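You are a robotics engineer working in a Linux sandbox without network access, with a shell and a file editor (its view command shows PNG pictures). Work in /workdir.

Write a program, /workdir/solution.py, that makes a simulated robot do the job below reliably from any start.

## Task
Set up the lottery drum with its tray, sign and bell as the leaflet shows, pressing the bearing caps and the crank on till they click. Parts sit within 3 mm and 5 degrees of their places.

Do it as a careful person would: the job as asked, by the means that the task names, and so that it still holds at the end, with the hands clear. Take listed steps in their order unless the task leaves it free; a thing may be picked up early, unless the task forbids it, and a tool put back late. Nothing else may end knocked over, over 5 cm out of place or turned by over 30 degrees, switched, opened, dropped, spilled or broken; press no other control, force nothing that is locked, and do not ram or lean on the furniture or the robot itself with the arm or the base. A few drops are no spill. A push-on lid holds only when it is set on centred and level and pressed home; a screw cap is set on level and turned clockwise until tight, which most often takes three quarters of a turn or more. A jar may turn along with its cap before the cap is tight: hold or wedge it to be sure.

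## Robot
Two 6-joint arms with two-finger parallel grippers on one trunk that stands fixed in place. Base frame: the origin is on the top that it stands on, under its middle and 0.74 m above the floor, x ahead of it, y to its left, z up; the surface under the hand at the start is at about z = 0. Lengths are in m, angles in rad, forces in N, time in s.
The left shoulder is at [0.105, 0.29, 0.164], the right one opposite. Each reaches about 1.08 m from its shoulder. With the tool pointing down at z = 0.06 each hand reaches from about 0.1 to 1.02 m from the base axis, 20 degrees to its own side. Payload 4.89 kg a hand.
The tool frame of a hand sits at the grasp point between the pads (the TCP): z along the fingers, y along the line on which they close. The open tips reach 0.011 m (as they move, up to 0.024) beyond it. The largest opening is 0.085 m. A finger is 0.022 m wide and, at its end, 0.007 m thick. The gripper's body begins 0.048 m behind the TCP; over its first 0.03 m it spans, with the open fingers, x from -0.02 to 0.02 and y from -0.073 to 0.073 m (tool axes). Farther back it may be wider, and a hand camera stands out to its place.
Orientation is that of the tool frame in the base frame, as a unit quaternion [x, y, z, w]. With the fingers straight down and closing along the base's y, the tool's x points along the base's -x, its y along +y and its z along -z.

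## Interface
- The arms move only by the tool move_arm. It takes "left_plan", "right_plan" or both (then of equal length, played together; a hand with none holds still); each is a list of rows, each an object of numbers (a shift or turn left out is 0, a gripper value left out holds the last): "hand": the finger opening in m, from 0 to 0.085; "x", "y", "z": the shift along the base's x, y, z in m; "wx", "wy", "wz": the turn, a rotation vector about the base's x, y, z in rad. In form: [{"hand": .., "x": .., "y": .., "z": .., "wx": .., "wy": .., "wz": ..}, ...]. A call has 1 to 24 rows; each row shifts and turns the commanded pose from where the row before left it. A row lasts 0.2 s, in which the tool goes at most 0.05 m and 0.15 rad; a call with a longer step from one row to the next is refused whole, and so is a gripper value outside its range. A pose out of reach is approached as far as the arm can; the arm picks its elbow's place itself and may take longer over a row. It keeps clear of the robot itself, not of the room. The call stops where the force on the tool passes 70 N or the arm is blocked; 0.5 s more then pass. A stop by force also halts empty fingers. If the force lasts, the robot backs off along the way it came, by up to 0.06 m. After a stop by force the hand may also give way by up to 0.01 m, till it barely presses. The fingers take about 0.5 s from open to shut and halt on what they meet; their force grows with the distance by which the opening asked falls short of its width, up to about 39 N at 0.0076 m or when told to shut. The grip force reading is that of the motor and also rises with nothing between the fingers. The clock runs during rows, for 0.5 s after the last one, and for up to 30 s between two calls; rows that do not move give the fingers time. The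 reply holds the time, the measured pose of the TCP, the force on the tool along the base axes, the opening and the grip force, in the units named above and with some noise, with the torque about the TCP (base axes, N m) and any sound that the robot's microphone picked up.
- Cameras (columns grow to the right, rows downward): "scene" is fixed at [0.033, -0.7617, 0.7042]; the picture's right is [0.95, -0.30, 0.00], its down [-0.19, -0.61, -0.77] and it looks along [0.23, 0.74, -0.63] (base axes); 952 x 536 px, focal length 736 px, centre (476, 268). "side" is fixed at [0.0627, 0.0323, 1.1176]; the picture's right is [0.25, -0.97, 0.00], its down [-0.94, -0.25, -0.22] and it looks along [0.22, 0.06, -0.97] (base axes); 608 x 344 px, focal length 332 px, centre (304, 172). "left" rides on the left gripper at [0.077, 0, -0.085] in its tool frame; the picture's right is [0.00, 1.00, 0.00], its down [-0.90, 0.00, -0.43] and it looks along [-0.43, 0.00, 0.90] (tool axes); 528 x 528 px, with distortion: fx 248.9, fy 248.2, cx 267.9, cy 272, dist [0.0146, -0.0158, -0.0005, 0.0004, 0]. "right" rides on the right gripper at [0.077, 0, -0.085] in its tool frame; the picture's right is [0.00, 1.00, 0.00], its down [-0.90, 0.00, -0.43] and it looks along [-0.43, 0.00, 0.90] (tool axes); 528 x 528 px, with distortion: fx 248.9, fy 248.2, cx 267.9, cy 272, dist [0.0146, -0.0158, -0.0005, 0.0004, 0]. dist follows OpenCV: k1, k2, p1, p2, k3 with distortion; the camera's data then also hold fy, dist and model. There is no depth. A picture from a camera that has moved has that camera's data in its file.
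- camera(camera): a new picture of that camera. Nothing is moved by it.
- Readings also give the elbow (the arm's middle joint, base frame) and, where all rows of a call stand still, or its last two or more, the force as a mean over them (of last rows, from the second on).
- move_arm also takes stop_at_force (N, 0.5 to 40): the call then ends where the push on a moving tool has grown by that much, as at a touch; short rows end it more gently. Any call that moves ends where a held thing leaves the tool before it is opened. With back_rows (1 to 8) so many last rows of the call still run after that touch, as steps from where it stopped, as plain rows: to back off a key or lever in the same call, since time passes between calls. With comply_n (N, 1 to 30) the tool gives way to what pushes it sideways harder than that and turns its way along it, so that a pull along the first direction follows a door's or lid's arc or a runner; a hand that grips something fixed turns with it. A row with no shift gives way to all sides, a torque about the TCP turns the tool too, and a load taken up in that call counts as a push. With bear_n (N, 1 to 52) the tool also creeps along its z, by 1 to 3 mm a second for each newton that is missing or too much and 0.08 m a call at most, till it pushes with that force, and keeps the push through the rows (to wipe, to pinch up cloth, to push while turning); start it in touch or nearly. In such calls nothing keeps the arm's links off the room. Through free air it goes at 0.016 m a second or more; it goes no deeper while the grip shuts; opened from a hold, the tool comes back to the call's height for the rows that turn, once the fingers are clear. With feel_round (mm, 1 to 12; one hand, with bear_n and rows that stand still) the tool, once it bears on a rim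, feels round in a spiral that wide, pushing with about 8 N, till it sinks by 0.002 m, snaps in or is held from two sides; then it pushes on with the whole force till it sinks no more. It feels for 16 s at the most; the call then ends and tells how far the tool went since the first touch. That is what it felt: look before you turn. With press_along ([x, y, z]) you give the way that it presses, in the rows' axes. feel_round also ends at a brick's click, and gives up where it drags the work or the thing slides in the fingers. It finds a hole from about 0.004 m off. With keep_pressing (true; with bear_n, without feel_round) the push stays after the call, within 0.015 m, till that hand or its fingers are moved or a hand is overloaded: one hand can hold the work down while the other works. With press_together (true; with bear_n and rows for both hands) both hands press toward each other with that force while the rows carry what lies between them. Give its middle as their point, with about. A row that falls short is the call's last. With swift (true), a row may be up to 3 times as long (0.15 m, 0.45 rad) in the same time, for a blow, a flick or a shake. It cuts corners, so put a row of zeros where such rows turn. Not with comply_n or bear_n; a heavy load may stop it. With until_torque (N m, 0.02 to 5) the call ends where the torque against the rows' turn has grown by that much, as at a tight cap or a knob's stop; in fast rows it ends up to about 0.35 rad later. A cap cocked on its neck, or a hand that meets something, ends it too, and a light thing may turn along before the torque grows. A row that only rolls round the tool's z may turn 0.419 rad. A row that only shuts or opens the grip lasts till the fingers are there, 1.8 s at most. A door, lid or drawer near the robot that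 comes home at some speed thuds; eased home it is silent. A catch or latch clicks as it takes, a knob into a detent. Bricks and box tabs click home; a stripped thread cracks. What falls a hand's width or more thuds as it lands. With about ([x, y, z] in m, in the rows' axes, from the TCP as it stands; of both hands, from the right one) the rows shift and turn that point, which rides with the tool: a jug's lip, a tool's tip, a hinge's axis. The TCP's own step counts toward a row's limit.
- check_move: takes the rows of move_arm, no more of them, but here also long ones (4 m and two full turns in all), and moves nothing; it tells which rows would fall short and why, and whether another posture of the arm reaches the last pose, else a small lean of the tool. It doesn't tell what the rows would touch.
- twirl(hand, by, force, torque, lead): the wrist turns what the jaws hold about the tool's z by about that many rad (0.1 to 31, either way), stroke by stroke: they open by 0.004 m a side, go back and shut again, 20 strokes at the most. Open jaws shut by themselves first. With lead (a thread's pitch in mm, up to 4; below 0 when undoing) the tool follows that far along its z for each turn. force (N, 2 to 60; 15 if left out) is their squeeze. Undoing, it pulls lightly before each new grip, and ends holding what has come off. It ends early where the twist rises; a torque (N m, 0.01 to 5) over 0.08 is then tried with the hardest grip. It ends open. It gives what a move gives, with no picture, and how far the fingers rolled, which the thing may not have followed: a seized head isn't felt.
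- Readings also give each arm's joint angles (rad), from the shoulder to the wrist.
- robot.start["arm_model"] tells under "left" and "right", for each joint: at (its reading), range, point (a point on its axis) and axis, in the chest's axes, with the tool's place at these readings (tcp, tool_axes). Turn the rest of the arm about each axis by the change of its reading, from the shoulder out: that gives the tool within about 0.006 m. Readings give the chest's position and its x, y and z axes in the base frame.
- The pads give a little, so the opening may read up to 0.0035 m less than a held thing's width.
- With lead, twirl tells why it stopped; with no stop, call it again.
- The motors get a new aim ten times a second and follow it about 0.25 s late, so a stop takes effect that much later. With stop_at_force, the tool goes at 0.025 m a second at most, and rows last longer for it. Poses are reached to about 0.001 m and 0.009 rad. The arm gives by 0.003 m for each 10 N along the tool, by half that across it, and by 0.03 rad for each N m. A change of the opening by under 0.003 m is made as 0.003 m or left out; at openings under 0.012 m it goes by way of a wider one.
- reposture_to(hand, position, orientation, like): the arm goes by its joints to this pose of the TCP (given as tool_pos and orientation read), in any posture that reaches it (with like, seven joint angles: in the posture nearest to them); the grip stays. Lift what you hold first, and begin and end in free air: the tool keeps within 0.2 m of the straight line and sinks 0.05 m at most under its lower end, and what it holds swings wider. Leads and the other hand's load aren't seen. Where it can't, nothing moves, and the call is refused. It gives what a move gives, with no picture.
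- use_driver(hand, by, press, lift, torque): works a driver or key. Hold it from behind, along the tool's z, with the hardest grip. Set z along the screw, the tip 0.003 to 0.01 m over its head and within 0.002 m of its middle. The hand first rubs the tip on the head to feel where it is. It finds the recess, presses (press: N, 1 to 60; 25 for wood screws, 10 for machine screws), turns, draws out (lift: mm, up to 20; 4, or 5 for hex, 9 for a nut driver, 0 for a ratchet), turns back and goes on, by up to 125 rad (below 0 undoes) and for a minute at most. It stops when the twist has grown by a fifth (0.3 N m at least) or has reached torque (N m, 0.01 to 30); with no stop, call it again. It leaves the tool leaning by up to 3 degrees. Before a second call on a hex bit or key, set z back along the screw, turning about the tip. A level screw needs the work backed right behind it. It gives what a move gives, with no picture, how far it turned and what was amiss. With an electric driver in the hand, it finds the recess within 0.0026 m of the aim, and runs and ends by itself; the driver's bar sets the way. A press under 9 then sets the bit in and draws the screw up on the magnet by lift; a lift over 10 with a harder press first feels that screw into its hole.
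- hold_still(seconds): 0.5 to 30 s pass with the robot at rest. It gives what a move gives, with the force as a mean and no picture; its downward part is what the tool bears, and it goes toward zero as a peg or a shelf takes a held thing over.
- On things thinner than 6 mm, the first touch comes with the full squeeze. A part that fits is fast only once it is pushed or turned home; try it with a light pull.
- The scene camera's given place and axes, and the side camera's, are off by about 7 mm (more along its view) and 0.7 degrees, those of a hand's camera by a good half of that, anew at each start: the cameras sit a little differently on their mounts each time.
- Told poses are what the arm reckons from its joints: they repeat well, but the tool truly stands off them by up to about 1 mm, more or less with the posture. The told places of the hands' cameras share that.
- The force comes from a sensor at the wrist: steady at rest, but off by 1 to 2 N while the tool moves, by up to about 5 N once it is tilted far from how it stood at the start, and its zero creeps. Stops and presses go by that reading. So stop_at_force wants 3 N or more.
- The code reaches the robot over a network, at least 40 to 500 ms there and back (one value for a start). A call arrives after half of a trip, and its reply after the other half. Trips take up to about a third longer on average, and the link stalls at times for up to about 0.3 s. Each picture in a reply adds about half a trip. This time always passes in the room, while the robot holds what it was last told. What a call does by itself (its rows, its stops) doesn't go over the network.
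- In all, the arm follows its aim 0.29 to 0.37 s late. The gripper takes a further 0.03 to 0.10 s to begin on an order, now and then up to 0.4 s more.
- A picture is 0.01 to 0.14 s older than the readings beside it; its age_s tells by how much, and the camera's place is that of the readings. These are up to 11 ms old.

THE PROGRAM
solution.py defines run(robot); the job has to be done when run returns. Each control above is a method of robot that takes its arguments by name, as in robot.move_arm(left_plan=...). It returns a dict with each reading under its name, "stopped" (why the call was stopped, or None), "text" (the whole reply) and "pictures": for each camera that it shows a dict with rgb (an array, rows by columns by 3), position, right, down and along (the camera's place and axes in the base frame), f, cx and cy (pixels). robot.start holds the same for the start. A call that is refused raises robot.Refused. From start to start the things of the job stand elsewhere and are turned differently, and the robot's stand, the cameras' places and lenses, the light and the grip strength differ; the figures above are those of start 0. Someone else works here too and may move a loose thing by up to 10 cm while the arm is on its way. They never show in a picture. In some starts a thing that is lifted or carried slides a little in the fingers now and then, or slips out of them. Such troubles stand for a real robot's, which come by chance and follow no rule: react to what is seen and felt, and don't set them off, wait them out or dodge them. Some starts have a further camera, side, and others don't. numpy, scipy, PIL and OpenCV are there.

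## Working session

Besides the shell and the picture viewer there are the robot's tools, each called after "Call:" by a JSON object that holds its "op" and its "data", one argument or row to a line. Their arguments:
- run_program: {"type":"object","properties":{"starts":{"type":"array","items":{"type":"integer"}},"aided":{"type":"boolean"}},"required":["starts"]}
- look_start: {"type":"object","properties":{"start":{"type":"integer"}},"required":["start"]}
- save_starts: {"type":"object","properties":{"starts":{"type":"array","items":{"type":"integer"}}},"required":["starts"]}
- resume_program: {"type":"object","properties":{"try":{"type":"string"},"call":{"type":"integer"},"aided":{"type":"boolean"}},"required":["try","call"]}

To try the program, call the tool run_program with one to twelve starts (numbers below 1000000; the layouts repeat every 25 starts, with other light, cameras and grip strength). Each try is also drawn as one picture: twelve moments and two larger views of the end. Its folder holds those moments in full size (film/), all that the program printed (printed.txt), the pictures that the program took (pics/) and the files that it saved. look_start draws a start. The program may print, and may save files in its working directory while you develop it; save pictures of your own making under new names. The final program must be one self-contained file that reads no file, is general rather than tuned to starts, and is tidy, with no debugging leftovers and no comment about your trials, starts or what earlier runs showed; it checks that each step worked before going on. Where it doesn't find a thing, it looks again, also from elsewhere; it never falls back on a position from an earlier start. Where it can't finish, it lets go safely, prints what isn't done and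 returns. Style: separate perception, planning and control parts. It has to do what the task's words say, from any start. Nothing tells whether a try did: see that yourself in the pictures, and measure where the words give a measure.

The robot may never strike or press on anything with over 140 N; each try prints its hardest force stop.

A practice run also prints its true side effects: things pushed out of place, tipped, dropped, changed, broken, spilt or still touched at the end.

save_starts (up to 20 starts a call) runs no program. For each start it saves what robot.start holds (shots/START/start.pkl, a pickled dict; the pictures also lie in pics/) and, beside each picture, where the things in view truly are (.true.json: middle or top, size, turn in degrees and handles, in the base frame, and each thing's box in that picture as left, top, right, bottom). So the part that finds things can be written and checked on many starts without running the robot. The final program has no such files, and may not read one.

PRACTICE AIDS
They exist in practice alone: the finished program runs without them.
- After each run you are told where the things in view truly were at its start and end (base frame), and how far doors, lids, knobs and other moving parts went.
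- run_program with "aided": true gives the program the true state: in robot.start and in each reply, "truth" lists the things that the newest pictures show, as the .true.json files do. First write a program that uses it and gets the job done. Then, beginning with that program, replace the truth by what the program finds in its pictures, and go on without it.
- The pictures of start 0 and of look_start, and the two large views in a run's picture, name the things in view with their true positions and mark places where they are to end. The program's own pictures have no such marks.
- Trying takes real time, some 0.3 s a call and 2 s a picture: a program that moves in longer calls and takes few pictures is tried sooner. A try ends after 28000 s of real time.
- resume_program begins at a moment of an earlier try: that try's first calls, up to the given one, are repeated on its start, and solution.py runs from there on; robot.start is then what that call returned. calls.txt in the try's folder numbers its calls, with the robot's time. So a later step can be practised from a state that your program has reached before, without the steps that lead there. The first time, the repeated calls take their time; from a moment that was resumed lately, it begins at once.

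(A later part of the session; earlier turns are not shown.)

```bash
cd /workdir && cat src/e_planning.py
```

```text
# =============================================================================
# Planning
# =============================================================================

FAR = 0.04            # clearances are not measured beyond this
TRAVEL_MARGIN = 0.02  # kept on the way from one place to another
WORK_MARGIN = 1.2 * MM
ARM_PADDING = 0.008
SHOULDER_ROOM = 0.09
TABLE_MIDDLE = 0.36 * X
JOINT_LEVERS = np.array([0.6, 0.6, 0.45, 0.3, 0.3, 0.1])


class Space:
    """What one arm has to stay clear of: table, walls, things, itself and, if its joints are given, the other arm."""

    def __init__(self, hand, walls=(), bodies=(), other_joints=None, other_opening=WIDEST, other_load=None,
                 pans=(-np.pi, np.pi), shunned=(), mishaps=()):
        self.hand, self.pans, self.shunned, self.mishaps = hand, pans, shunned, mishaps
        self.planes = np.array([(0, 0, 1, 0)] + list(walls), float)
        tools, balls = forward(OTHER[hand], np.zeros(6) if other_joints is None else other_joints)
        counted = LINK_OF_BALL <= (1 if other_joints is None else len(LINKS))
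        self.other_balls, self.other_radii = balls[0, counted], (BALL_RADII + BALL_MARGINS)[counted]
        bodies = list(bodies)
        if other_joints is not None:
            bodies.append((gripper(other_opening), tools[0]))
        if other_load is not None:
            bodies.append((other_load[0], tools[0] @ other_load[1]))
        self.bodies = [(shape, inverse(pose)) for shape, pose in bodies]

    def clearance(self, joints, opening, load=None, table=True):
        """The least room around arm, gripper and load, for each row of joint angles."""
        joints = np.atleast_2d(joints)
        tools, balls = forward(self.hand, joints)
        probes = gripper(opening).probes
        if load is not None:
            probes = np.vstack([probes, place(load[1], load[0].probes)])
        points = np.einsum("nij,mj->nmi", tools[:, :3, :3], probes) + tools[:, None, :3, 3]
        middle = probes.mean(axis=0)
        middles, spread = tools[:, :3, :3] @ middle + tools[:, :3, 3], np.linalg.norm(probes - middle, axis=1).max()
        moving = np.flatnonzero(LINK_OF_BALL >= 3)[2:]
        links, radii = balls[:, moving], BALL_RADII[moving] + ARM_PADDING
        wide = radii + np.clip(BALL_MARGINS[moving] - ARM_PADDING / 2, 0, 0.02)

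        room = np.where((joints[:, 0] > self.pans[0]) & (joints[:, 0] < self.pans[1]), FAR, -FAR)
        for posture in self.shunned:
            room[np.abs(joints - posture) @ JOINT_LEVERS < 0.05] = -FAR
        for plane in self.planes[0 if table else 1:]:
            room = np.min([room, (points @ plane[:3] + plane[3]).min(axis=1),
                           (links @ plane[:3] + plane[3] - radii).min(axis=1)], axis=0)
        for shape, into in self.bodies:
            rows = np.flatnonzero(shape.within(place(into, middles), spread + FAR))
            local = place(into, points[rows])
            near = shape.within(local, FAR)
            np.minimum.at(room, rows[near.nonzero()[0]], shape.distance(local[near]))
            local = place(into, links)
            near = shape.within(local, wide.max() + FAR)
            np.minimum.at(room, near.nonzero()[0], shape.distance(local[near]) - wide[near.nonzero()[1]])

        own = np.isin(LINK_OF_BALL, (0, 1, 2, 3, 5))
        others = np.broadcast_to(self.other_balls, (len(tools),) + self.other_balls.shape)
        centres = np.concatenate([others, balls[:, own]], axis=1)
        sizes = np.r_[self.other_radii, (BALL_RADII + BALL_MARGINS)[own]]
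        rows, picks = np.nonzero(np.linalg.norm(centres - middles[:, None], axis=2) < sizes + spread + FAR)
        np.minimum.at(room, rows,
                      np.linalg.norm(points[rows] - centres[rows, picks, None], axis=2).min(axis=1) - sizes[picks])
        apart = np.linalg.norm(links[:, :, None] - self.other_balls, axis=3) - radii[:, None] - self.other_radii
        wrist, trunk = LINK_OF_BALL >= 6, LINK_OF_BALL <= 3
        folded = (np.linalg.norm(balls[:, wrist, None] - balls[:, None, trunk], axis=3)
                  - BALL_RADII[wrist, None] - BALL_RADII[trunk])
        return np.min([room, apart.min(axis=(1, 2)), folded.min(axis=(1, 2))], axis=0)

    def room_along(self, poses, opening, load=None):
        """The least clearance over some poses of the tool; negative where one is out of reach."""
        path = reach_all(self.hand, poses)
        return -1.0 if path is None else self.clearance(path, opening, load).min()


def free_pans(hand, pan, bodies):
    """How far an arm can pan each way from an angle before its low shoulder comes too near one of some things."""
    pans = pan + np.arange(-150, 151) * 0.02
    shoulders = forward(hand, pans[:, None] * np.eye(6)[0])[1][:, LINK_OF_BALL == 2][:, -1]
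    points = np.vstack([place(pose, shape.probes) for shape, pose in bodies])
    points = points[np.linalg.norm(points - shoulders.mean(axis=0), axis=1) < UPPER_ARM_SIDE + 1.2 * SHOULDER_ROOM]
    room = np.linalg.norm(shoulders[:, None] - points, axis=2).min(axis=1, initial=1.0)
    barred = pans[room < min(SHOULDER_ROOM, room[150] - 0.5 * MM)]
    return barred[barred < pan].max(initial=-np.pi), barred[barred > pan].min(initial=np.pi)


def cramps(hand, pan, bodies):
    """Whether some things keep an arm from the pans that it needs for working all round the base."""
    low, high = free_pans(hand, pan, bodies)
    return low > 0.0 or high < 1.2


def between(start, end, step=0.01):
    """Evenly spaced poses on the straight way from one pose to another, both included."""
    way, spin = end[:3, 3] - start[:3, 3], rotation_between(start, end)
    count = max(1, int(np.ceil(max(np.linalg.norm(way), 0.15 * np.linalg.norm(spin)) / step - 1e-6)))
    return [shift(*way * share) @ turn(spin * share, start[:3, 3]) @ start for share in np.linspace(0, 1, count + 1)]


def reach_all(hand, poses):
    """Joint angles for a run of poses, or None unless the arm can go through them without a flip."""
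    path = [joints_for(hand, pose) for pose in poses]
    if any(joints is None for joints in path) or np.abs(np.diff(path, axis=0)).max(initial=0) > 1.0:
        return None


def sweep(start, end):
    return np.linspace(start, end, 2 + int(np.abs(end - start) @ JOINT_LEVERS / 0.025))


def _rise(space, joints, opening, load, lowest):
    """The free way up from a posture, if need be first back from under something: joints, heights and clearances."""
    pose, ways = forward(space.hand, joints)[0][0], []
    for back in (0, 4, 8):
        poses = [backed_off(pose, 0.01 * step) for step in range(back + 1)]
        poses += [shift(z=up) @ poses[-1] for up in np.arange(0.01, 0.46 - poses[-1][2, 3], 0.01)]
        path = [joints]
        for reached in (joints_for(space.hand, pose) for pose in poses[1:]):
            if reached is None or np.abs(reached - path[-1]).max() > 0.5:
                break
            path.append(reached)
        room = space.clearance(path, opening, load)
        free = np.logical_and.accumulate(room >= min(room[0] - 1.5 * MM, 4 * MM))
        end = 1 + np.flatnonzero(free & (room >= min(room[free].max() - MM, TRAVEL_MARGIN)))[-1]
        ways.append((np.array(path[:end]), np.array(poses)[:end, 2, 3], room[:end]))
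        if room[end - 1] >= TRAVEL_MARGIN or poses[end - 1][2, 3] >= lowest:
            break
    return max(ways, key=lambda way: way[2][-1])


def _detour(free_part, start, goal):
    """Grows a tree of free moves from each end until they meet.  Gives the corners of the way, or None."""
    random, trees = np.random.default_rng(0), ([[start]], [[goal]])
    for turn_number in range(240):
        target = start + random.uniform() * (goal - start) + random.normal(size=6) * (0.4, 0.3, 0.4, 0.4, 0.3, 0.9)
        target, ends = np.clip(target, JOINT_LOW + 0.15, JOINT_HIGH - 0.15), []
        for tree in trees[::1 if turn_number % 2 else -1]:
            branch = min(tree, key=lambda way: np.abs(way[-1] - target) @ JOINT_LEVERS)
            reached = free_part(branch[-1], target)
            tree.append(branch + [reached])
            ends.append(reached)
            target = reached
        if np.array_equal(*ends):
            way, corners = trees[0][-1] + trees[1][-1][-2::-1], [0]
            while corners[-1] < len(way) - 1:
                corners.append(next(k for k in range(len(way) - 1, corners[-1], -1) if k == corners[-1] + 1
                                    or np.array_equal(free_part(way[corners[-1]], way[k]), way[k])))
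            return [way[k] for k in corners]
    return None


def plan_route(space, start, goal, opening, load=None, lowest=0.0):
    """A free way in joint angles: up, across and down.  Gives the tool's poses and their clearances, or None."""
    if space.clearance(goal, opening, load) < -MM:
        return None
    rises = [_rise(space, joints, opening, load, lowest) for joints in (start, goal)]
    lowest = max(lowest, min(heights[0] for _, heights, _ in rises))
    for extra, search in ((0, False), (0.03, False), (0.07, False), (0.12, False), (0.2, False), (0.06, True)):
        tops = [min(np.searchsorted(heights, lowest + extra - 5 * MM), len(heights) - 1) for _, heights, _ in rises]
        up, down = (path[:top + 1] for (path, _, _), top in zip(rises, tops))
        floor = min(lowest, *(heights[top] for (_, heights, _), top in zip(rises, tops))) - 0.025
        margin = TRAVEL_MARGIN
        if search:
            margin = min(0.6 * margin, *(room[top] - 1.5 * MM for (_, _, room), top in zip(rises, tops)))

        def free_part(a, b):
            way = sweep(a, b)
            free = (space.clearance(way, opening, load) >= margin) & (forward(space.hand, way)[0][:, 2, 3] >= floor)
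            return b if free.all() else way[max(np.argmin(free) - 2, 0)]

        corners = [up[-1], down[-1]]
        if free_part(*corners) is not corners[1]:
            corners = _detour(free_part, *corners) if search else None
        if corners is not None:
            path = np.vstack([up[:-1]] + [sweep(a, b)[:-1] for a, b in zip(corners, corners[1:])] + [down[::-1]])
            return forward(space.hand, path)[0], space.clearance(path, opening, load)
    return None


@functools.lru_cache(maxsize=4)
def parks(space):
    """Free joint angles, high over the table, where an arm can wait."""
    pans = np.unique(np.clip((-1.2, -0.85, -0.45, 0.0, 0.45, 0.95, 1.35), space.pans[0] + 0.03, space.pans[1] - 0.03))
    options = np.array([(pan, lift, bend, lift + bend, np.pi / 2, 0.0)
                        for lift, bend in ((-0.25, 1.4), (0.0, 1.05), (0.0, 0.65)) for pan in pans])
    return options[space.clearance(options, WIDEST) > TRAVEL_MARGIN]


def plan_park(hand, options, work, opening, other_opening=WIDEST, load=None):
    """Of the other arm's options, the first that leaves this hand's work most room; and that room."""
    best = None, -1.0
    for option in options:
        space = Space(hand, other_joints=option, other_opening=other_opening)
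        room = space.clearance(work, opening, load, table=False).min()
        if room > best[1] + 3 * MM:
            best = option, room
        if room >= FAR:
            break
    return best


def room_left(spaces, hand, work, opening):
    """How much room the other arm can leave a hand in some postures."""
    return plan_park(hand, parks(spaces[OTHER[hand]]), work, opening)[1]


def rank_poses(space, poses, costs, now, opening, load=None, margin=0.6 * TRAVEL_MARGIN):
    """The free ones of some poses of the tool, each with its cost, which counts the way there and the lack of room."""
    options = [(joints, pose, cost) for pose, cost in zip(poses, costs)
               for joints in [joints_for(space.hand, pose)] if joints is not None]
    rooms = space.clearance([option[0] for option in options], opening, load) if options else []
    return [(cost + 0.15 * np.abs(joints - now).max() + 2 * (1 - room / FAR) + 0.3 * strain(joints), pose)
            for (joints, pose, cost), room in zip(options, rooms) if room > margin]


def looks_at(point, height, bodies, earlier=(), side=None):
    """Poses of the tool at a height whose camera takes in a point, and their costs.

    Upright ones cost least; those cost more that have something in the way, that repeat an earlier eye's direction,
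    or whose eye does not lie on a given side.
    """
    poses, costs = [], []
    tilts = np.array([(0, 0, 0), (0, 20, 0), (0, -20, 0), (25, 0, 0), (-25, 0, 0), (0, 40, 0), (0, -40, 0)]) * DEG
    for bearing, tilt, aside in itertools.product(np.arange(12) * 30 * DEG, tilts, (0.0, 0.07)):
        pose = shift(*point) @ turn(bearing * Z) @ turn(tilt) @ DOWN @ shift(x=-aside)
        pose = backed_off(pose, (pose[2, 3] - height) / pose[2, 2])
        eye = place(pose, CAMERA[:3, 3])
        alike = max([unit(eye - point) @ unit(other - point) for other in earlier], default=0.0)
        askew = 0.0 if side is None else 1 - unit(eye - point) @ side
        poses.append(pose)
        costs.append(0.8 * np.linalg.norm(tilt) + 12 * max(alike - 0.86, 0) + 5 * askew)
    sights = np.linspace(point, [place(pose, CAMERA[:3, 3]) for pose in poses], 16)[2:]
    blocked = room_among(sights.reshape(-1, 3), bodies).reshape(14, -1).min(axis=0)
    return poses, np.array(costs) + 2 * np.clip(1 - blocked / 0.015, 0, 1.5)


Grasp = namedtuple("Grasp", "tool width cost")
Carry = namedtuple("Carry", "hand grasp opening target cost")
STEEP, STEEPEST = 56 * DEG, 80 * DEG  # how far a hand may lean to fit a part, and to right one
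RELEASE_GAP, STAND_OFF, LIFT = 0.011, 0.06, 0.021


def _bite(shape, tool, width):
    """The area, in square millimetres, over which each pad of a hand lies on a shape; a sliver counts for none."""
    pad = grid_of(Area(shift(z=fingertip(width) - 0.01) @ turn(90 * DEG * X), (10.5 * MM, 9.5 * MM)), MM).reshape(-1, 3)
    depths = [-shape.distance(place(tool, pad + side * (width / 2 - 2 * MM) * Y)) for side in (-1, 1)]
    return min(np.sum(depth > 0) * (depth.max() > 1.5 * MM) for depth in depths)


def grasps_of(shape, grips):
    """All the tool's poses in a part's own frame that some grips allow."""
    grasps = []
    for grip in grips:
        across = Z if abs(grip.axis[2]) < 0.5 else X
        for roll, closing in itertools.product(np.arange(24) * 15 * DEG, (grip.axis, -grip.axis)):
            along = turn(roll * grip.axis)[:3, :3] @ across
            for rank, depth in enumerate(grip.depths):
                origin = np.array(grip.point) * MM + (depth * MM - fingertip(grip.width * MM)) * along
                tool = frame(np.c_[np.cross(closing, along), closing, along], origin)
                bite, fingers = _bite(shape, tool, grip.width * MM), gripper((grip.width + 4) * MM)
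                if bite > 15 and shape.distance(place(tool, fingers.probes)).min() > 0:
                    cost = grip.cost + 0.25 * min(rank, 2) + 1.5 * max(1 - bite / 60, 0)
                    grasps.append(Grasp(tool, grip.width * MM, cost))
< truncated lines 269-290 >
...along([shift(z=up) @ tool for up in (0, 0.015, 0.04, 0.07, 0.1)], grasp.width)
    if taking and above < WORK_MARGIN:
        way = [backed_off(lifted, back) for back in (0, 0.02, 0.05, 0.08)]
        above = space.room_along(way + [shift(z=0.05) @ way[-1]], grasp.width, (shape, inverse(grasp.tool)))
    return min(room, above)


def work_of(hand, *tools):
    """The joint angles at, behind and over some poses of the tool, which the other arm has to leave free."""
    steps = ((0, 0), (0, 0.06), (STAND_OFF, 0), (STAND_OFF, 0.08), (0, 0.13), (0, 0.2))
    poses = [shift(z=up) @ backed_off(tool, back) for tool in tools for back, up in steps]
    return np.array([joints for joints in (joints_for(hand, pose) for pose in poses) if joints is not None])


def release_opening(grasp):
    return min(grasp.width + RELEASE_GAP, WIDEST)


def _effort(space, tool, steepest):
    """What it costs a hand to work at a pose; more where that has gone wrong before, infinite where it cannot."""
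    joints = joints_for(space.hand, tool) if slant(tool) < steepest else None
    if joints is None:
        return np.inf
    gaps = [gap(tool, other) for other in space.mishaps]
    repeats = sum(0.2 + 0.3 * (angle < 20 * DEG) for distance, angle in gaps if distance < 0.025)
    return slant(tool) + max(slant(tool) - STEEP, 0) + 0.3 * strain(joints) + repeats


def _swing(shape, pose, grasp):
    """A cost for how hard a part's weight, which goes with its size, tries to turn it between the pads."""
    lever = np.cross(shape.centroid - grasp.tool[:3, 3], pose[2, :3]) @ grasp.tool[:3, 1]
    return (np.prod(shape.high - shape.low) * lever / 5.5e-5) ** 2


def anyhow(hand, target, tool):
    """No condition on the hand and pose with which a part comes to a target."""
    return True


def plan_carry(spaces, shape, grasps, pose, targets, leads_on=anyhow, steepest=STEEP):
    """The best hand, grasp and target for taking a part from its pose to one of the targets, or None."""
    options = []
    for grasp, hand in itertools.product(grasps, spaces):
        pick = pose @ grasp.tool
        aside = abs(pick[1, 3] - ARM_FOOT[1] * MIRROR[hand][1])
        cost = grasp.cost + _effort(spaces[hand], pick, steepest) + 0.6 * aside
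        for target in targets if np.isfinite(cost) else []:
            total = cost + _effort(spaces[hand], target @ grasp.tool, steepest)
            if np.isfinite(total):
                total += 0.05 * gap(pose, target)[1] + max(_swing(shape, pose, grasp), _swing(shape, target, grasp))
                options += [Carry(hand, grasp, min(grasp.width + spare, WIDEST), target, total + extra)
                            for spare, extra in ((0.02, 0), (RELEASE_GAP, 0.3))]
    known, best = {}, None

    def room_at(where, option, opening):
        key = (option.hand, id(where), id(option.grasp), opening)
        if key not in known:
            known[key] = grasp_room(spaces[option.hand], shape, where, option.grasp, opening, where is pose)
        return known[key]

    for option in sorted(options, key=lambda option: option.cost):
        if best is not None and option.cost > best.cost - 0.15:
            break
        hand, tools = option.hand, (pose @ option.grasp.tool, option.target @ option.grasp.tool)
        room = room_at(pose, option, option.opening)
        if room > WORK_MARGIN:
            room = min(room, room_at(option.target, option, release_opening(option.grasp)))
        cost = option.cost + 1.2 * max(1 - room / (6 * MM), 0)
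        if room > WORK_MARGIN and (best is None or cost < best.cost):
            room = min(room_left(spaces, hand, work_of(hand, tool), option.opening) for tool in tools)
            cost += 1.0 - room / FAR
            if room > 5 * MM and (best is None or cost < best.cost) and leads_on(hand, option.target, tools[1]):
                best = option._replace(cost=cost)
    return best


def plan_put(space, load, targets, leads_on=anyhow):
    """The best of some targets for a part that is already in the hand, or None."""
    grasp, options = load.grasp._replace(tool=inverse(load.pose)), []
    for target in targets:
        cost = _effort(space, target @ grasp.tool, STEEPEST)
        room = grasp_room(space, load.shape, target, grasp, release_opening(grasp)) if np.isfinite(cost) else -1.0
        if room > -MM:
            options.append((cost + 1.2 * max(1 - room / (6 * MM), 0) + 0.3 * gap(target, load.target)[1], target))
    return next((target for _, target in sorted(options, key=first)
                 if leads_on(space.hand, target, target @ grasp.tool)), None)


def free_stops(kind, points, bodies):
    """For each of the few roomiest of some points on the table: the poses in which a part can be set down there."""
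    room = room_among(points + 0.01 * Z, bodies)
    worth = np.minimum(room, 0.11) - 0.15 * np.linalg.norm(points - TABLE_MIDDLE, axis=1)
    worth[room < kind.shape.radius + 0.02] -= 0.1
    worth[room < kind.shape.radius / 2 + 0.025] = -np.inf
    worth[np.linalg.norm(np.abs(points) - np.abs(ARM_FOOT), axis=1) < UPPER_ARM_SIDE + 0.07] -= 0.1
    for _ in range(4):
        if np.isfinite(worth.max()):
            spot = points[worth.argmax()]
            worth[np.linalg.norm(points - spot, axis=1) < 0.12] = -np.inf
            poses = [shift(*spot) @ rest for rest in headings(kind.rests, [SAME], 45 * DEG)]
            yield [pose for pose in poses if room_among(place(pose, kind.shape.probes), bodies).min() > 0.015]


def usable(spaces, shape, grasps, poses, leads_on=anyhow, steepest=STEEP):
    """Those of some grasps with which a hand can hold a part at one of some poses."""
    return [grasp for grasp in grasps if any(
        grasp_room(space, shape, pose, grasp, release_opening(grasp), True) > WORK_MARGIN
        and leads_on(hand, pose, pose @ grasp.tool)
        for pose in poses if slant(pose @ grasp.tool) < steepest for hand, space in spaces.items())]


def plan_relay(spaces, kind, fitting, pose, targets, stops, leads_on):
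    """A carry to one of some groups of stops, or None.

    From there the part can be taken on to a target with one of the fitting grasps, or else be righted;
    failing both, it at least comes to lie elsewhere.
    """
    def uprightness(stop):
        return round(max(stop[2, :3] @ target[2, :3] for target in targets), 1)

    def going_on(grasps, goals, *terms):
        known = {}

        def goes_on(hand, stop, tool):
            if id(stop) not in known and len(known) < 40:
                known[id(stop)] = plan_carry(spaces, kind.shape, grasps, stop, goals, *terms)
            return known.get(id(stop)) is not None

        return goes_on

    def carry_to(groups, condition):
        return next(filter(None, (plan_carry(spaces, kind.shape, taking, pose, group, condition, STEEPEST)
                                  for group in groups)), None)

    every = grasps_of(kind.shape, [*kind.grips, *kind.spares])
    taking = usable(spaces, kind.shape, every, [pose], anyhow, STEEPEST)
    stops = [list(group) for here in stops
             for _, group in itertools.groupby(sorted(here, key=uprightness), uprightness)]
    stops.sort(key=lambda group: -uprightness(group[0]))
    if not taking or not stops:
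        return None
    return (carry_to([group for group in stops if uprightness(group[0]) > -0.9], going_on(fitting, targets, leads_on))
            or carry_to([group for group in stops if abs(uprightness(group[0])) < 0.9],
                        going_on(usable(spaces, kind.shape, every, stops[0], anyhow, STEEPEST),
                                 stops[0], anyhow, STEEPEST))
            or carry_to([group for group in stops if gap(group[0], pose)[0] > 0.08], anyhow))


Shove = namedtuple("Shove", "hand tool way pushing")
LONGEST_PUSH = 0.07


def _ways_out(points, bodies):
    """The best few level ways along which a part, given by points on it, can slide into the open; with their costs."""
    def gaps(way):
        return np.array([room_among(points + way, [body]).min() for body in bodies])

    least, ways = np.minimum(gaps(0), 0) - 2 * MM, []
    for direction in [turn(angle * Z)[:3, 0] for angle in np.arange(24) * 15 * DEG]:
        options = []
        for way in np.arange(0.01, 0.24, 0.01)[:, None] * direction:
            if np.any(gaps(way) < least):
                break
            rooms = [np.minimum(room_among(points + way + up * Z, bodies), 0.04 + up / 2) for up in (0, 0.04, 0.1)]
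            far = np.linalg.norm(points.mean(axis=0) + way - TABLE_MIDDLE)
            options.append((4 * far + 3 * np.linalg.norm(way) - 25 * (np.mean(rooms) + np.min(rooms)), way))
        ways += sorted(options[2:], key=first)[:1] + options[3:4]
    return sorted(ways, key=first)[:8]


def _touches(shape, pose, side):
    """Poses of the shut hand with its fingertips on a part or, for a level side, just beside it; with their costs."""
    facing, middle = side @ pose[:3, :3], place(pose, shape.centroid)
    slopes = np.arccos(np.clip(shape.skin_normals @ facing, -1, 1))
    picks = np.flatnonzero((slopes < 45 * DEG) & ~shape.hides(shape.skin + MM * facing, facing))
    picks = picks[np.argsort(slopes[picks])]
    picks = picks[np.unique(np.round((place(pose, shape.skin[picks]) - middle) / 0.018), axis=0, return_index=True)[1]]
    points = place(pose, shape.skin[picks])
    costs = 25 * np.linalg.norm(np.cross(points - middle, side), axis=1) + 2 * slopes[picks]
    if side is not Z:
        points[:, 2] = np.maximum(points[:, 2] - 6 * MM, place(pose, shape.corners)[:, 2].min() + 3 * MM)
    tilts = np.array([(0, 0, 0), (0, 25, 0), (0, -25, 0), (20, 0, 0), (-20, 0, 0), (0, 45, 0)]) * DEG
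    for bearing, tilt in itertools.product(np.arange(12) * 30 * DEG, tilts):
        tool = turn(bearing * Z) @ turn(tilt) @ DOWN
        corners = place(tool, gripper(0).corners)
        tip = corners[corners[:, 2] < corners[:, 2].min() + MM].mean(axis=0)
        if side is not Z:
            tip -= side * (((tip - corners[corners[:, 2] < tip[2] + 0.012]) @ side).max() + 3 * MM)
        yield from zip(costs, [shift(*point - tip) @ tool for point in points])


def plan_shove(spaces, shape, pose, bodies, earlier):
    """A way for a shut hand to draw or push a part into the open, best unlike some earlier ones; or None."""
    def repeats(way, pushing):
        return sum(0.5 + 0.7 * (unit(way) @ unit(shove.way) > 0.9) for shove in earlier if shove.pushing == pushing)

    ways = _ways_out(place(pose, shape.probes), bodies)
    families = [(False, Z, [(extra + repeats(way, False), way) for extra, way in ways])] * bool(ways)
    for extra, way in ways:
        way = way * min(LONGEST_PUSH / np.linalg.norm(way), 1)
        families.append((True, -unit(way), [(extra + 0.4 + repeats(way, True), way)]))
    touches = [(cost + _effort(spaces[hand], tool, STEEP), hand, tool, pushing, sorted(choice, key=first))
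               for pushing, side, choice in families for cost, tool in _touches(shape, pose, side) for hand in spaces]
    best = np.inf, None
    for cost, hand, tool, pushing, choice in sorted(touches, key=lambda touch: touch[0] + touch[-1][0][0]):
        if cost + choice[0][0] >= best[0] - 0.2:
            break
        if (shape.distance(place(inverse(pose) @ tool, gripper(0).probes)).min() < (MM if pushing else -3 * MM)
                or spaces[hand].room_along(between(tool, shift(z=0.1) @ tool, 0.035), 0) < 2 * MM):
            continue
        for extra, way in choice:
            poses = between(tool, shift(*way) @ tool, 0.02)
            if cost + extra < best[0] and spaces[hand].room_along(poses, 0) > 2 * MM:
                tight = 2 * max(1 - room_left(spaces, hand, reach_all(hand, poses), 0) / TRAVEL_MARGIN, 0)
                best = min(best, (cost + extra + tight, Shove(hand, tool, way, pushing)), key=first)
    return best[1]


def cap_presses(seat, outward):
    """Poses of the shut hand with its fingertips on a cap, on the side away from the drum, and their costs."""
    tip = seat @ turn(-90 * DEG * Z) @ shift(5 * MM * outward, 0, CAP.high[2] + MM)
    options = [(tip @ turn(roll * X) @ turn(2 * DEG * outward * Y) @ DOWN @ shift(z=-fingertip(0)) @ flip,
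                4 * abs(roll))
               for roll in np.array([0, 10, -10, 20, -20]) * DEG for flip in (SAME, HALF_TURN)]
    return zip(*options)


BACKING_GAP = 0.012


def backings(space, base):
    """Free poses of the shut hand with the edge of its fingertips just behind the axle's short end, best first."""
    end, options = base @ shift(DRUM.low[0] - MM, AXLE_Y * MM, AXLE_Z * MM), []
    for tilt, roll, flip in itertools.product((30, 42), (0, 20, -20, 40, -40, 55, -55), (SAME, HALF_TURN)):
        pose = end @ turn(roll * DEG * X) @ turn(-tilt * DEG * Y) @ DOWN @ shift(0.0112, 0, -fingertip(0)) @ flip
        aside = shift(*-BACKING_GAP * base[:3, 0]) @ pose
        way_up = between(aside, shift(z=0.12) @ aside, 0.03)
        if space.room_along([pose], 0) > 0 and space.room_along(way_up, 0) > 6 * MM:
            options.append((_effort(space, pose, np.pi), pose))
    return [pose for _, pose in sorted(options, key=first)]


def plan_backing(space, options, base, target, tool):
    """The other hand's pose behind the axle that leaves this hand room to bring the crank and slide it on, or None."""
    start, load = shift(*(STEPS["crank"].entry + 0.008) * base[:3, 0]) @ tool, (CRANK, inverse(tool) @ target)
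    way, opening = between(start, shift(z=0.2) @ start, 0.03), KINDS["crank"].grips[0].width * MM + RELEASE_GAP
    if space.room_along(way, opening, load) < 4 * MM:
        return None
    postures = [joints_for(OTHER[space.hand], pose) for pose in options]
    best, room = plan_park(space.hand, postures, reach_all(space.hand, [tool] + way), opening, 0, load)
    return next((pose for pose, joints in zip(options, postures) if joints is best and room > TRAVEL_MARGIN), None)


Stroke = namedtuple("Stroke", "hand poses angle")
DRUM_GRIP = Grip((0, 0, 0), X, 54, (-45,), 0)


def plan_stroke(spaces, axle, angle):
    """A hand's poses for turning the mounted drum by an angle, or by as much of it as can be done; or None."""
    opening = DRUM_GRIP.width * MM + RELEASE_GAP
    uprights = [grasp.tool for grasp in grasps_of(DRUM, [DRUM_GRIP]) if slant(grasp.tool) < DEG]
    for part in (angle, angle / 2, angle / 3):
        for middle, upright, hand in itertools.product(np.array([0, 12, -12, 24, -24]) * DEG, uprights, spaces):
            poses = [axle @ turn((middle + part * share) * X) @ upright for share in np.linspace(-0.5, 0.5, 17)]
            ends = [backed_off(poses[0], STAND_OFF), backed_off(poses[-1], STAND_OFF)]
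            way = [shift(z=0.05) @ ends[0], ends[0], *poses, ends[1], shift(z=0.05) @ ends[1]]
            if (max(map(slant, poses)) < STEEP and spaces[hand].room_along(way, opening) > 4 * MM
                    and room_left(spaces, hand, reach_all(hand, way), opening) > TRAVEL_MARGIN):
                return Stroke(hand, poses, part)
    return None
```

```bash
cd /workdir && sed -n '/^class Scene/,$p' src/d_perception.py; cat src/b_parts.py
```

```text
class Scene:
    """Where the things stand.  A part that sits on another moves with it."""

    def __init__(self):
        self.poses, self.holders, self.walls = {}, {}, []
        self.doubtful = set()

    def add(self, name, pose, holder=None):
        self.poses[name], self.holders[name] = pose, holder

    def remove(self, name):
        del self.poses[name], self.holders[name]

    def group(self, name):
        return [name] + [part for other, holder in self.holders.items() if holder == name for part in self.group(other)]

    def move(self, name, pose):
        change = pose @ inverse(self.poses[name])
        for other in self.group(name):
            self.poses[other] = change @ self.poses[other]

    def whole(self, name):
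        """The shape of a thing together with all that sits on it."""
        group, into = self.group(name), inverse(self.poses[name])
        parts = [(kind_of(part).shape, into @ self.poses[part]) for part in group]
        return joined(*parts) if group[1:] else kind_of(name).shape

    def floor(self, points):
        """The height of what lies under some points: the table, the base or the rack."""
        height = 0 * points[..., 0]
        for name in {"base", "rack"} & set(self.poses):
            size = KINDS[name].shape.solids[0].corners.max(axis=0)
            height[np.all(np.abs(place(inverse(self.poses[name]), points)[..., :2]) < size[:2], axis=-1)] = size[2]
        return height

    def bodies(self, *left_out):
        return [(kind_of(name).shape, pose) for name, pose in self.poses.items() if name not in left_out]

    def seat(self, name):
        return self.poses["base"] @ STEPS[name].seat

    def sits(self, name, pose):
        """Whether a part at a pose is down in its seat."""
        relative, axis = inverse(self.seat(name)) @ pose, 0 if name in ("drum", "crank") else 2
        return np.linalg.norm(relative[:3, 3]) < 3.5 * MM and relative[axis, axis] > np.cos(4.2 * DEG)

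    def niches(self, name):
        """The free places in the rack and on the base into which a part may have fallen."""
        alike = [other for other in STEPS if kind_of(other) is kind_of(name)]
        poses = [self.seat(other) for other in alike]
        poses += [self.poses["rack"] @ RACK_PLACES[other] for other in alike if other in RACK_PLACES]
        return [pose for pose in poses
                if all(gap(pose, self.poses[other])[0] > 0.01 for other in set(alike) & set(self.poses) - {name})]

    def centre(self, name):
        """Puts a part that has been seen in its seat exactly there; drum and crank keep their turn about the axle."""
        self.move(name, self.seat(name) @ turn((name in ("drum", "crank")) * self.roll_of(name) * X))

    def roll_of(self, name):
        """How far the drum or the crank is turned about the axle from where the leaflet shows it."""
        relative = inverse(self.seat(name)) @ self.poses[name]
        return np.arctan2(relative[2, 1], relative[1, 1])

# =============================================================================
# The kit: shapes in millimetres.  The base's x runs along the axle to the crank.
# =============================================================================

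BASE_TOP = 22.0
POST_X, AXLE_Y, AXLE_Z = 39.0, 35.0, 117.0
POST_HEIGHT = 116.0
SIGN_AT, TRAY_AT, BELL_AT = (-88.0, 40.0), (0.0, -74.0), (-85.0, -68.0)
RACK_TOP, RACK_PITCH = 24.0, 55.0
CRANK_THROW = 46.0


def _octagon(apothem, x):
    radius = apothem / np.cos(22.5 * DEG)
    return [(x, radius * np.cos(a), radius * np.sin(a)) for a in (22.5 + 45 * np.arange(8)) * DEG]


def _on_leaflet(corners, colour, proud=0.2):
    """A patch of print, given along and up the leaning sheet."""
    sheet = shift(-96.5 * MM, 0, 2 * MM) @ turn(30 * DEG * Y)
    return Solid(place(sheet, np.array([(x, -u, v) for u, v in corners for x in (-proud, 3.0)]) * MM), colour)


BASE = Shape(
    [box((-125, 125), (-110, 110), (0, BASE_TOP), "brown"),
     turned([(BASE_TOP, 17.5), (29.5, 16), (31, 14)], "black", centre=(*BELL_AT, 0))],
    rectangle(-POST_X, AXLE_Y, 13, 41, BASE_TOP) + rectangle(POST_X, AXLE_Y, 13, 41, BASE_TOP)
    + rectangle(*SIGN_AT, 51, 7, BASE_TOP) + rectangle(*TRAY_AT, 72, 52, BASE_TOP), spacing=4 * MM)
POST = Shape(
    [plate([(-34, 0), (34, 0), (15, 91), (-15, 91)], 12, "wood"),
     plate([(-20, -16), (20, -16), (20, 0), (-20, 0)], 12, "wood")]
    + [plate([(5.5 * s, 91), (15 * s, 91), (15 * s, 114.5), (13.5 * s, POST_HEIGHT), (7.5 * s, POST_HEIGHT),
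              (5.5 * s, 113)], 12, "wood") for s in (-1, 1)])
SIGN = Shape(
    [plate([(-25, -14), (25, -14), (25, 81), (20, 86), (-20, 86), (-25, 81)], 6, "card")],
    [edge for s in (-1, 1)
     for edge in outline([(-22, 3 * s, 5), (22, 3 * s, 5), (22, 3 * s, 79), (-22, 3 * s, 79)], s * Y)])
RACK = Shape(
    [box((-42.5, 42.5), (-80, 80), (0, RACK_TOP), "rack")],
    rectangle(0, -RACK_PITCH, 42, 14, RACK_TOP) + rectangle(0, 0, 42, 14, RACK_TOP)
    + rectangle(0, RACK_PITCH, 52, 8, RACK_TOP),
    spacing=4 * MM)
RACK_PLACES = {"post 1": shift(0, -RACK_PITCH * MM, RACK_TOP * MM), "post 2": shift(0, 0, RACK_TOP * MM),
               "sign": shift(0, RACK_PITCH * MM, RACK_TOP * MM)}
FULL_RACK = joined((RACK, np.eye(4)), *zip((POST, POST, SIGN), RACK_PLACES.values()))
TRAY = Shape(
    [Solid(np.array([(i * x, j * y, z) for x, y in ((34.8, 22), (32, 24.8)) for i in (-1, 1) for j in (-1, 1)
                     for z in (0.5, 19.6)]) * MM, "red")], rectangle(0, 0, 64.5, 44.5, 19.6))
DRUM = Shape(
    [Solid(np.array(_octagon(69.3, -27) + _octagon(69.3, 27)) * MM, "wood"),
     Solid(np.array(_octagon(63.5, -27.1) + _octagon(63.5, 27.1)) * MM, "red"),
     box((-18, 18), (-20, 20), (60, 69.5), "gold"),
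     turned([(-32, 9), (32, 9)], "gold", axis=0),
     turned([(-48, 5), (64.5, 5), (66, 3.7)], "steel", axis=0)], spacing=3.5 * MM)
CAP = Shape([box((-18.5, 18.5), (-9.5, 9.5), (0, 22), "black")], spacing=2 * MM)
CRANK = Shape(
    [turned([(0, 11), (24, 11)], "black", axis=0),
     box((18, 24), (-6.5, 6.5), (-CRANK_THROW - 6, 0), "black"),
     turned([(24, 8), (28, 11), (53, 11), (56, 9.3)], "red", axis=0, centre=(0, 0, -CRANK_THROW))], spacing=2 * MM)
BELL = Shape(
    [turned([(0, 24.5), (2, 24), (10, 20)], "gold"),
     turned([(10, 20), (34, 16.8), (39, 13.5), (42, 7)], "gold"),
     turned([(42, 5), (78, 8.3), (88, 8.3), (93, 7), (96, 4.8)], "handle")])
LEAFLET = Shape(
    [_on_leaflet([(-210, 0), (210, 0), (210, 303), (-210, 303)], "white", 0.0),
     _on_leaflet([(-198, 216), (-141, 194), (-106, 221), (-163, 243)], "brown"),
     _on_leaflet([(-146, 35), (-90, 13), (-56, 42), (-112, 50)], "brown"),
     _on_leaflet([(63, 13), (91, 13), (91, 81), (63, 81)], "brown"),
     _on_leaflet([(113, 13), (141, 13), (141, 81), (113, 81)], "brown"),
     _on_leaflet([(29, 226), (56, 214), (72, 233), (42, 243)], "red")], spacing=8 * MM)
# The table to the right of the kit, seen from the leaflet: other work lies there, and the hands keep off it.
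NEXT_PLACE = Shape([box((-450, -130), (-900, -385), (0, 32))], spacing=40 * MM)
NEXT_STAND = Shape([box((-110, 100), (-900, -500), (0, 270))], spacing=40 * MM)


# A grip: the point between the pads, the line on which they close, the width there (mm), how far the
# fingertips may go beyond the point (mm, best first), and what the grip costs compared with the best one.
Grip = namedtuple("Grip", "point axis width depths cost")
# A kind of part: its shape, the turns that leave it looking the same, the poses it can rest in, the grips
# for fitting it, and more grips for picking it up from where it has fallen.
Kind = namedtuple("Kind", "shape twins rests grips spares", defaults=[(), ()])


def _resting(shape, *turns):
    """The poses of a shape lying on z = 0, middle over the origin, after each of some turns."""
    poses = [turn(np.array(vector) * DEG) for vector in turns]
    return [shift(*-place(pose, shape.centre)[:2], -place(pose, shape.corners)[:, 2].min()) @ pose for pose in poses]


def _all_round(point, line, width, depths, count, cost=0):
    """Grips from all sides on something round that runs along x or z."""
    return [Grip(point, turn(k * np.pi / count * line)[:3, 1], width, depths, cost) for k in range(count)]


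SAME, HALF_TURN = np.eye(4), turn(np.pi * Z)
DRUM_FACES = [turn(k * 45 * DEG * X) for k in range(8)]
SIX_SIDES = ((0, 0, 0), (90, 0, 0), (-90, 0, 0), (0, 90, 0), (0, -90, 0), (180, 0, 0))
KINDS = {
    "base": Kind(BASE, [SAME], [SAME]),
    "leaflet": Kind(LEAFLET, [SAME], [SAME]),
    "rack": Kind(RACK, [SAME], [SAME]),
    "post": Kind(POST, [SAME, HALF_TURN], _resting(POST, *SIX_SIDES[:3]),
                 [Grip((0, 0, 94), Y, 12, (20,), 0), Grip((0, 0, 100), X, 30, (8, 4, 1), 0.5),
                  Grip((0, 0, 96), X, 30, (-2, -5), 1.25)],
                 [Grip((0, 0, -9), X, 40, (3, 0), 0.8), Grip((0, 0, 0), Y, 12, (8,), 0.3),
                  Grip((0, 0, 35), Y, 12, (0,), 0.3), Grip((0, 0, 108), X, 30, (3, 0), 1.2)]
                 + [Grip((0, 0, z), X, width, (4, 1), 1.4) for z, width in ((5, 67), (48, 51), (72, 41))]),
    "sign": Kind(SIGN, [SAME, HALF_TURN], _resting(SIGN, *SIX_SIDES[:5]),
                 [Grip((0, 0, 64), Y, 6, (18,), 0)] + [Grip((0, 0, z), X, 50, (-9,), 1.5) for z in (45, 70)],
                 [Grip((0, 0, z), X, 50, (10, 1.5, -1.4, -4.7, -9), 0.5 + abs(z - 50) / 80) for z in (45, 70, 10)]
                 + [Grip((0, 0, 36), Y, 6, (0,), 0.3), Grip((0, 0, 5), Y, 6, (10,), 0.3)]),
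    "tray": Kind(TRAY, [SAME, HALF_TURN], _resting(TRAY, *SIX_SIDES),
                 [Grip((0, 0, 13), axis, width, depths, cost + extra)
                  for axis, width, cost in ((Y, 50, 0), (X, 70, 0.4))
                  for depths, extra in (((6,), 0), ((3, 0), 0.8))]),
    "drum": Kind(DRUM, DRUM_FACES, _resting(DRUM, *[(45 * k, 0, 0) for k in range(8)], (0, -71.9, 0), (0, 59.3, 0)),
                 [Grip((0, 0, 0), X, 54, (-31, -38), 0)],
                 [Grip((0, 0, 0), X, 54, (-45, -52), 0.5)]
                 + [grip for x in (-42, 48) for grip in _all_round((x, 0, 0), X, 10, (7, 1), 4, 2)]),
    "cap": Kind(CAP, [SAME, HALF_TURN], _resting(CAP, *SIX_SIDES),
                [Grip((0, y, 13), X, 37, (7, 3), abs(y) / 20) for y in (0, -4, 4)],
                [Grip((0, 0, 11), axis, width, (6, 2, -1), 0.3) for axis, width in ((X, 37), (Y, 19), (Z, 22))]
                + [Grip((x, 0, 11), axis, width, (4,), 1.5) for axis, width in ((Y, 19), (Z, 22)) for x in (-16, 16)]),
    "crank": Kind(CRANK, [SAME], _resting(CRANK, (-90, 0, 0), (90, 0, 0)),
                  [Grip((41, 0, -CRANK_THROW), Z, 22, (7, 4, 2), 0)],
                  _all_round((41, 0, -CRANK_THROW), X, 22, (7, 2), 4) + _all_round((9, 0, 0), X, 22, (7, 2), 4)
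                  + [Grip((12, 0, 0), X, 24, (7, 2), 0.8), Grip((37, 0, -CRANK_THROW), X, 38, (6, 2), 0.8)]),
    "bell": Kind(BELL, [turn(a * Z) for a in np.arange(4) * 90 * DEG],
                 _resting(BELL, (0, 0, 0), *(101.5 * axis for axis in (X, -X, Y, -Y))),
                 _all_round((0, 0, 78), Z, 16, (16, 6, 0), 6), _all_round((0, 0, 56), Z, 13, (8, 2), 12)),
}


def _points(*ranges):
    return np.array(list(itertools.product(*(np.unique(np.linspace(*ends, 16)) for ends in ranges)))) * MM


# A flat patch on a part: points on it, the way it faces and, where it is printed, their redness and yellowness.
Patch = namedtuple("Patch", "points normal tones", defaults=[None])


def _sign_print(side):
    """The heading and the three dots on one face of the sign."""
    across, up = np.mgrid[-21:22:2, 6:79:2].reshape(2, -1)
    tones = np.outer((np.abs(across) < 16) & (np.abs(up - 66.5) < 8.5), (0.09, 0.0))
    for height, tone in ((46, (0.06, 0.17)), (31, (0.38, 0.0)), (16, (-0.12, -0.17))):
        tones[np.hypot(across + 13.6, up - height) < 5] = tone
    return Patch(np.c_[-side * across, np.full(len(up), 3 * side), up] * MM, side * Y, tones)


PRINTS = {SIGN: [_sign_print(-1), _sign_print(1)]}
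CLOSED_ENDS = {TRAY: Patch(_points((-32, 32), (-22, 22), (0.5, 0.5)), -Z),
               CAP: Patch(_points((-16, 16), (-7, 7), (22, 22)), Z)}
HATCH, BESIDE_HATCH = _points((-13, 13), (-15, 15), (69.3, 69.3)), _points((-22.5, -22.5), (-22, 22), (69.3, 69.3))


def _seat(x, y, z, quarter_turns=0):
    return shift(x * MM, y * MM, z * MM) @ turn(quarter_turns * 90 * DEG * Z)


# The leaflet's steps in order: each part's place on the base, over what length it slides in, and from which side.
Step = namedtuple("Step", "seat entry side", defaults=[Z])
STEPS = {
    "post 1": Step(_seat(-POST_X, AXLE_Y, BASE_TOP, 1), 16 * MM),
    "post 2": Step(_seat(POST_X, AXLE_Y, BASE_TOP, 1), 16 * MM),
    "tray": Step(_seat(*TRAY_AT, BASE_TOP - 5), 5 * MM),
    "drum": Step(_seat(0, AXLE_Y, AXLE_Z), 29 * MM),
    "cap 1": Step(_seat(-POST_X, AXLE_Y, 128, 1), 10 * MM),
    "cap 2": Step(_seat(POST_X, AXLE_Y, 128, 1), 10 * MM),
    "crank": Step(_seat(52, AXLE_Y, AXLE_Z), 14 * MM, X),
    "sign": Step(_seat(*SIGN_AT, BASE_TOP), 14 * MM),
    "bell": Step(_seat(*BELL_AT, BASE_TOP), 9 * MM),
}


def kind_of(name):
    return KINDS[name.split()[0]]
```

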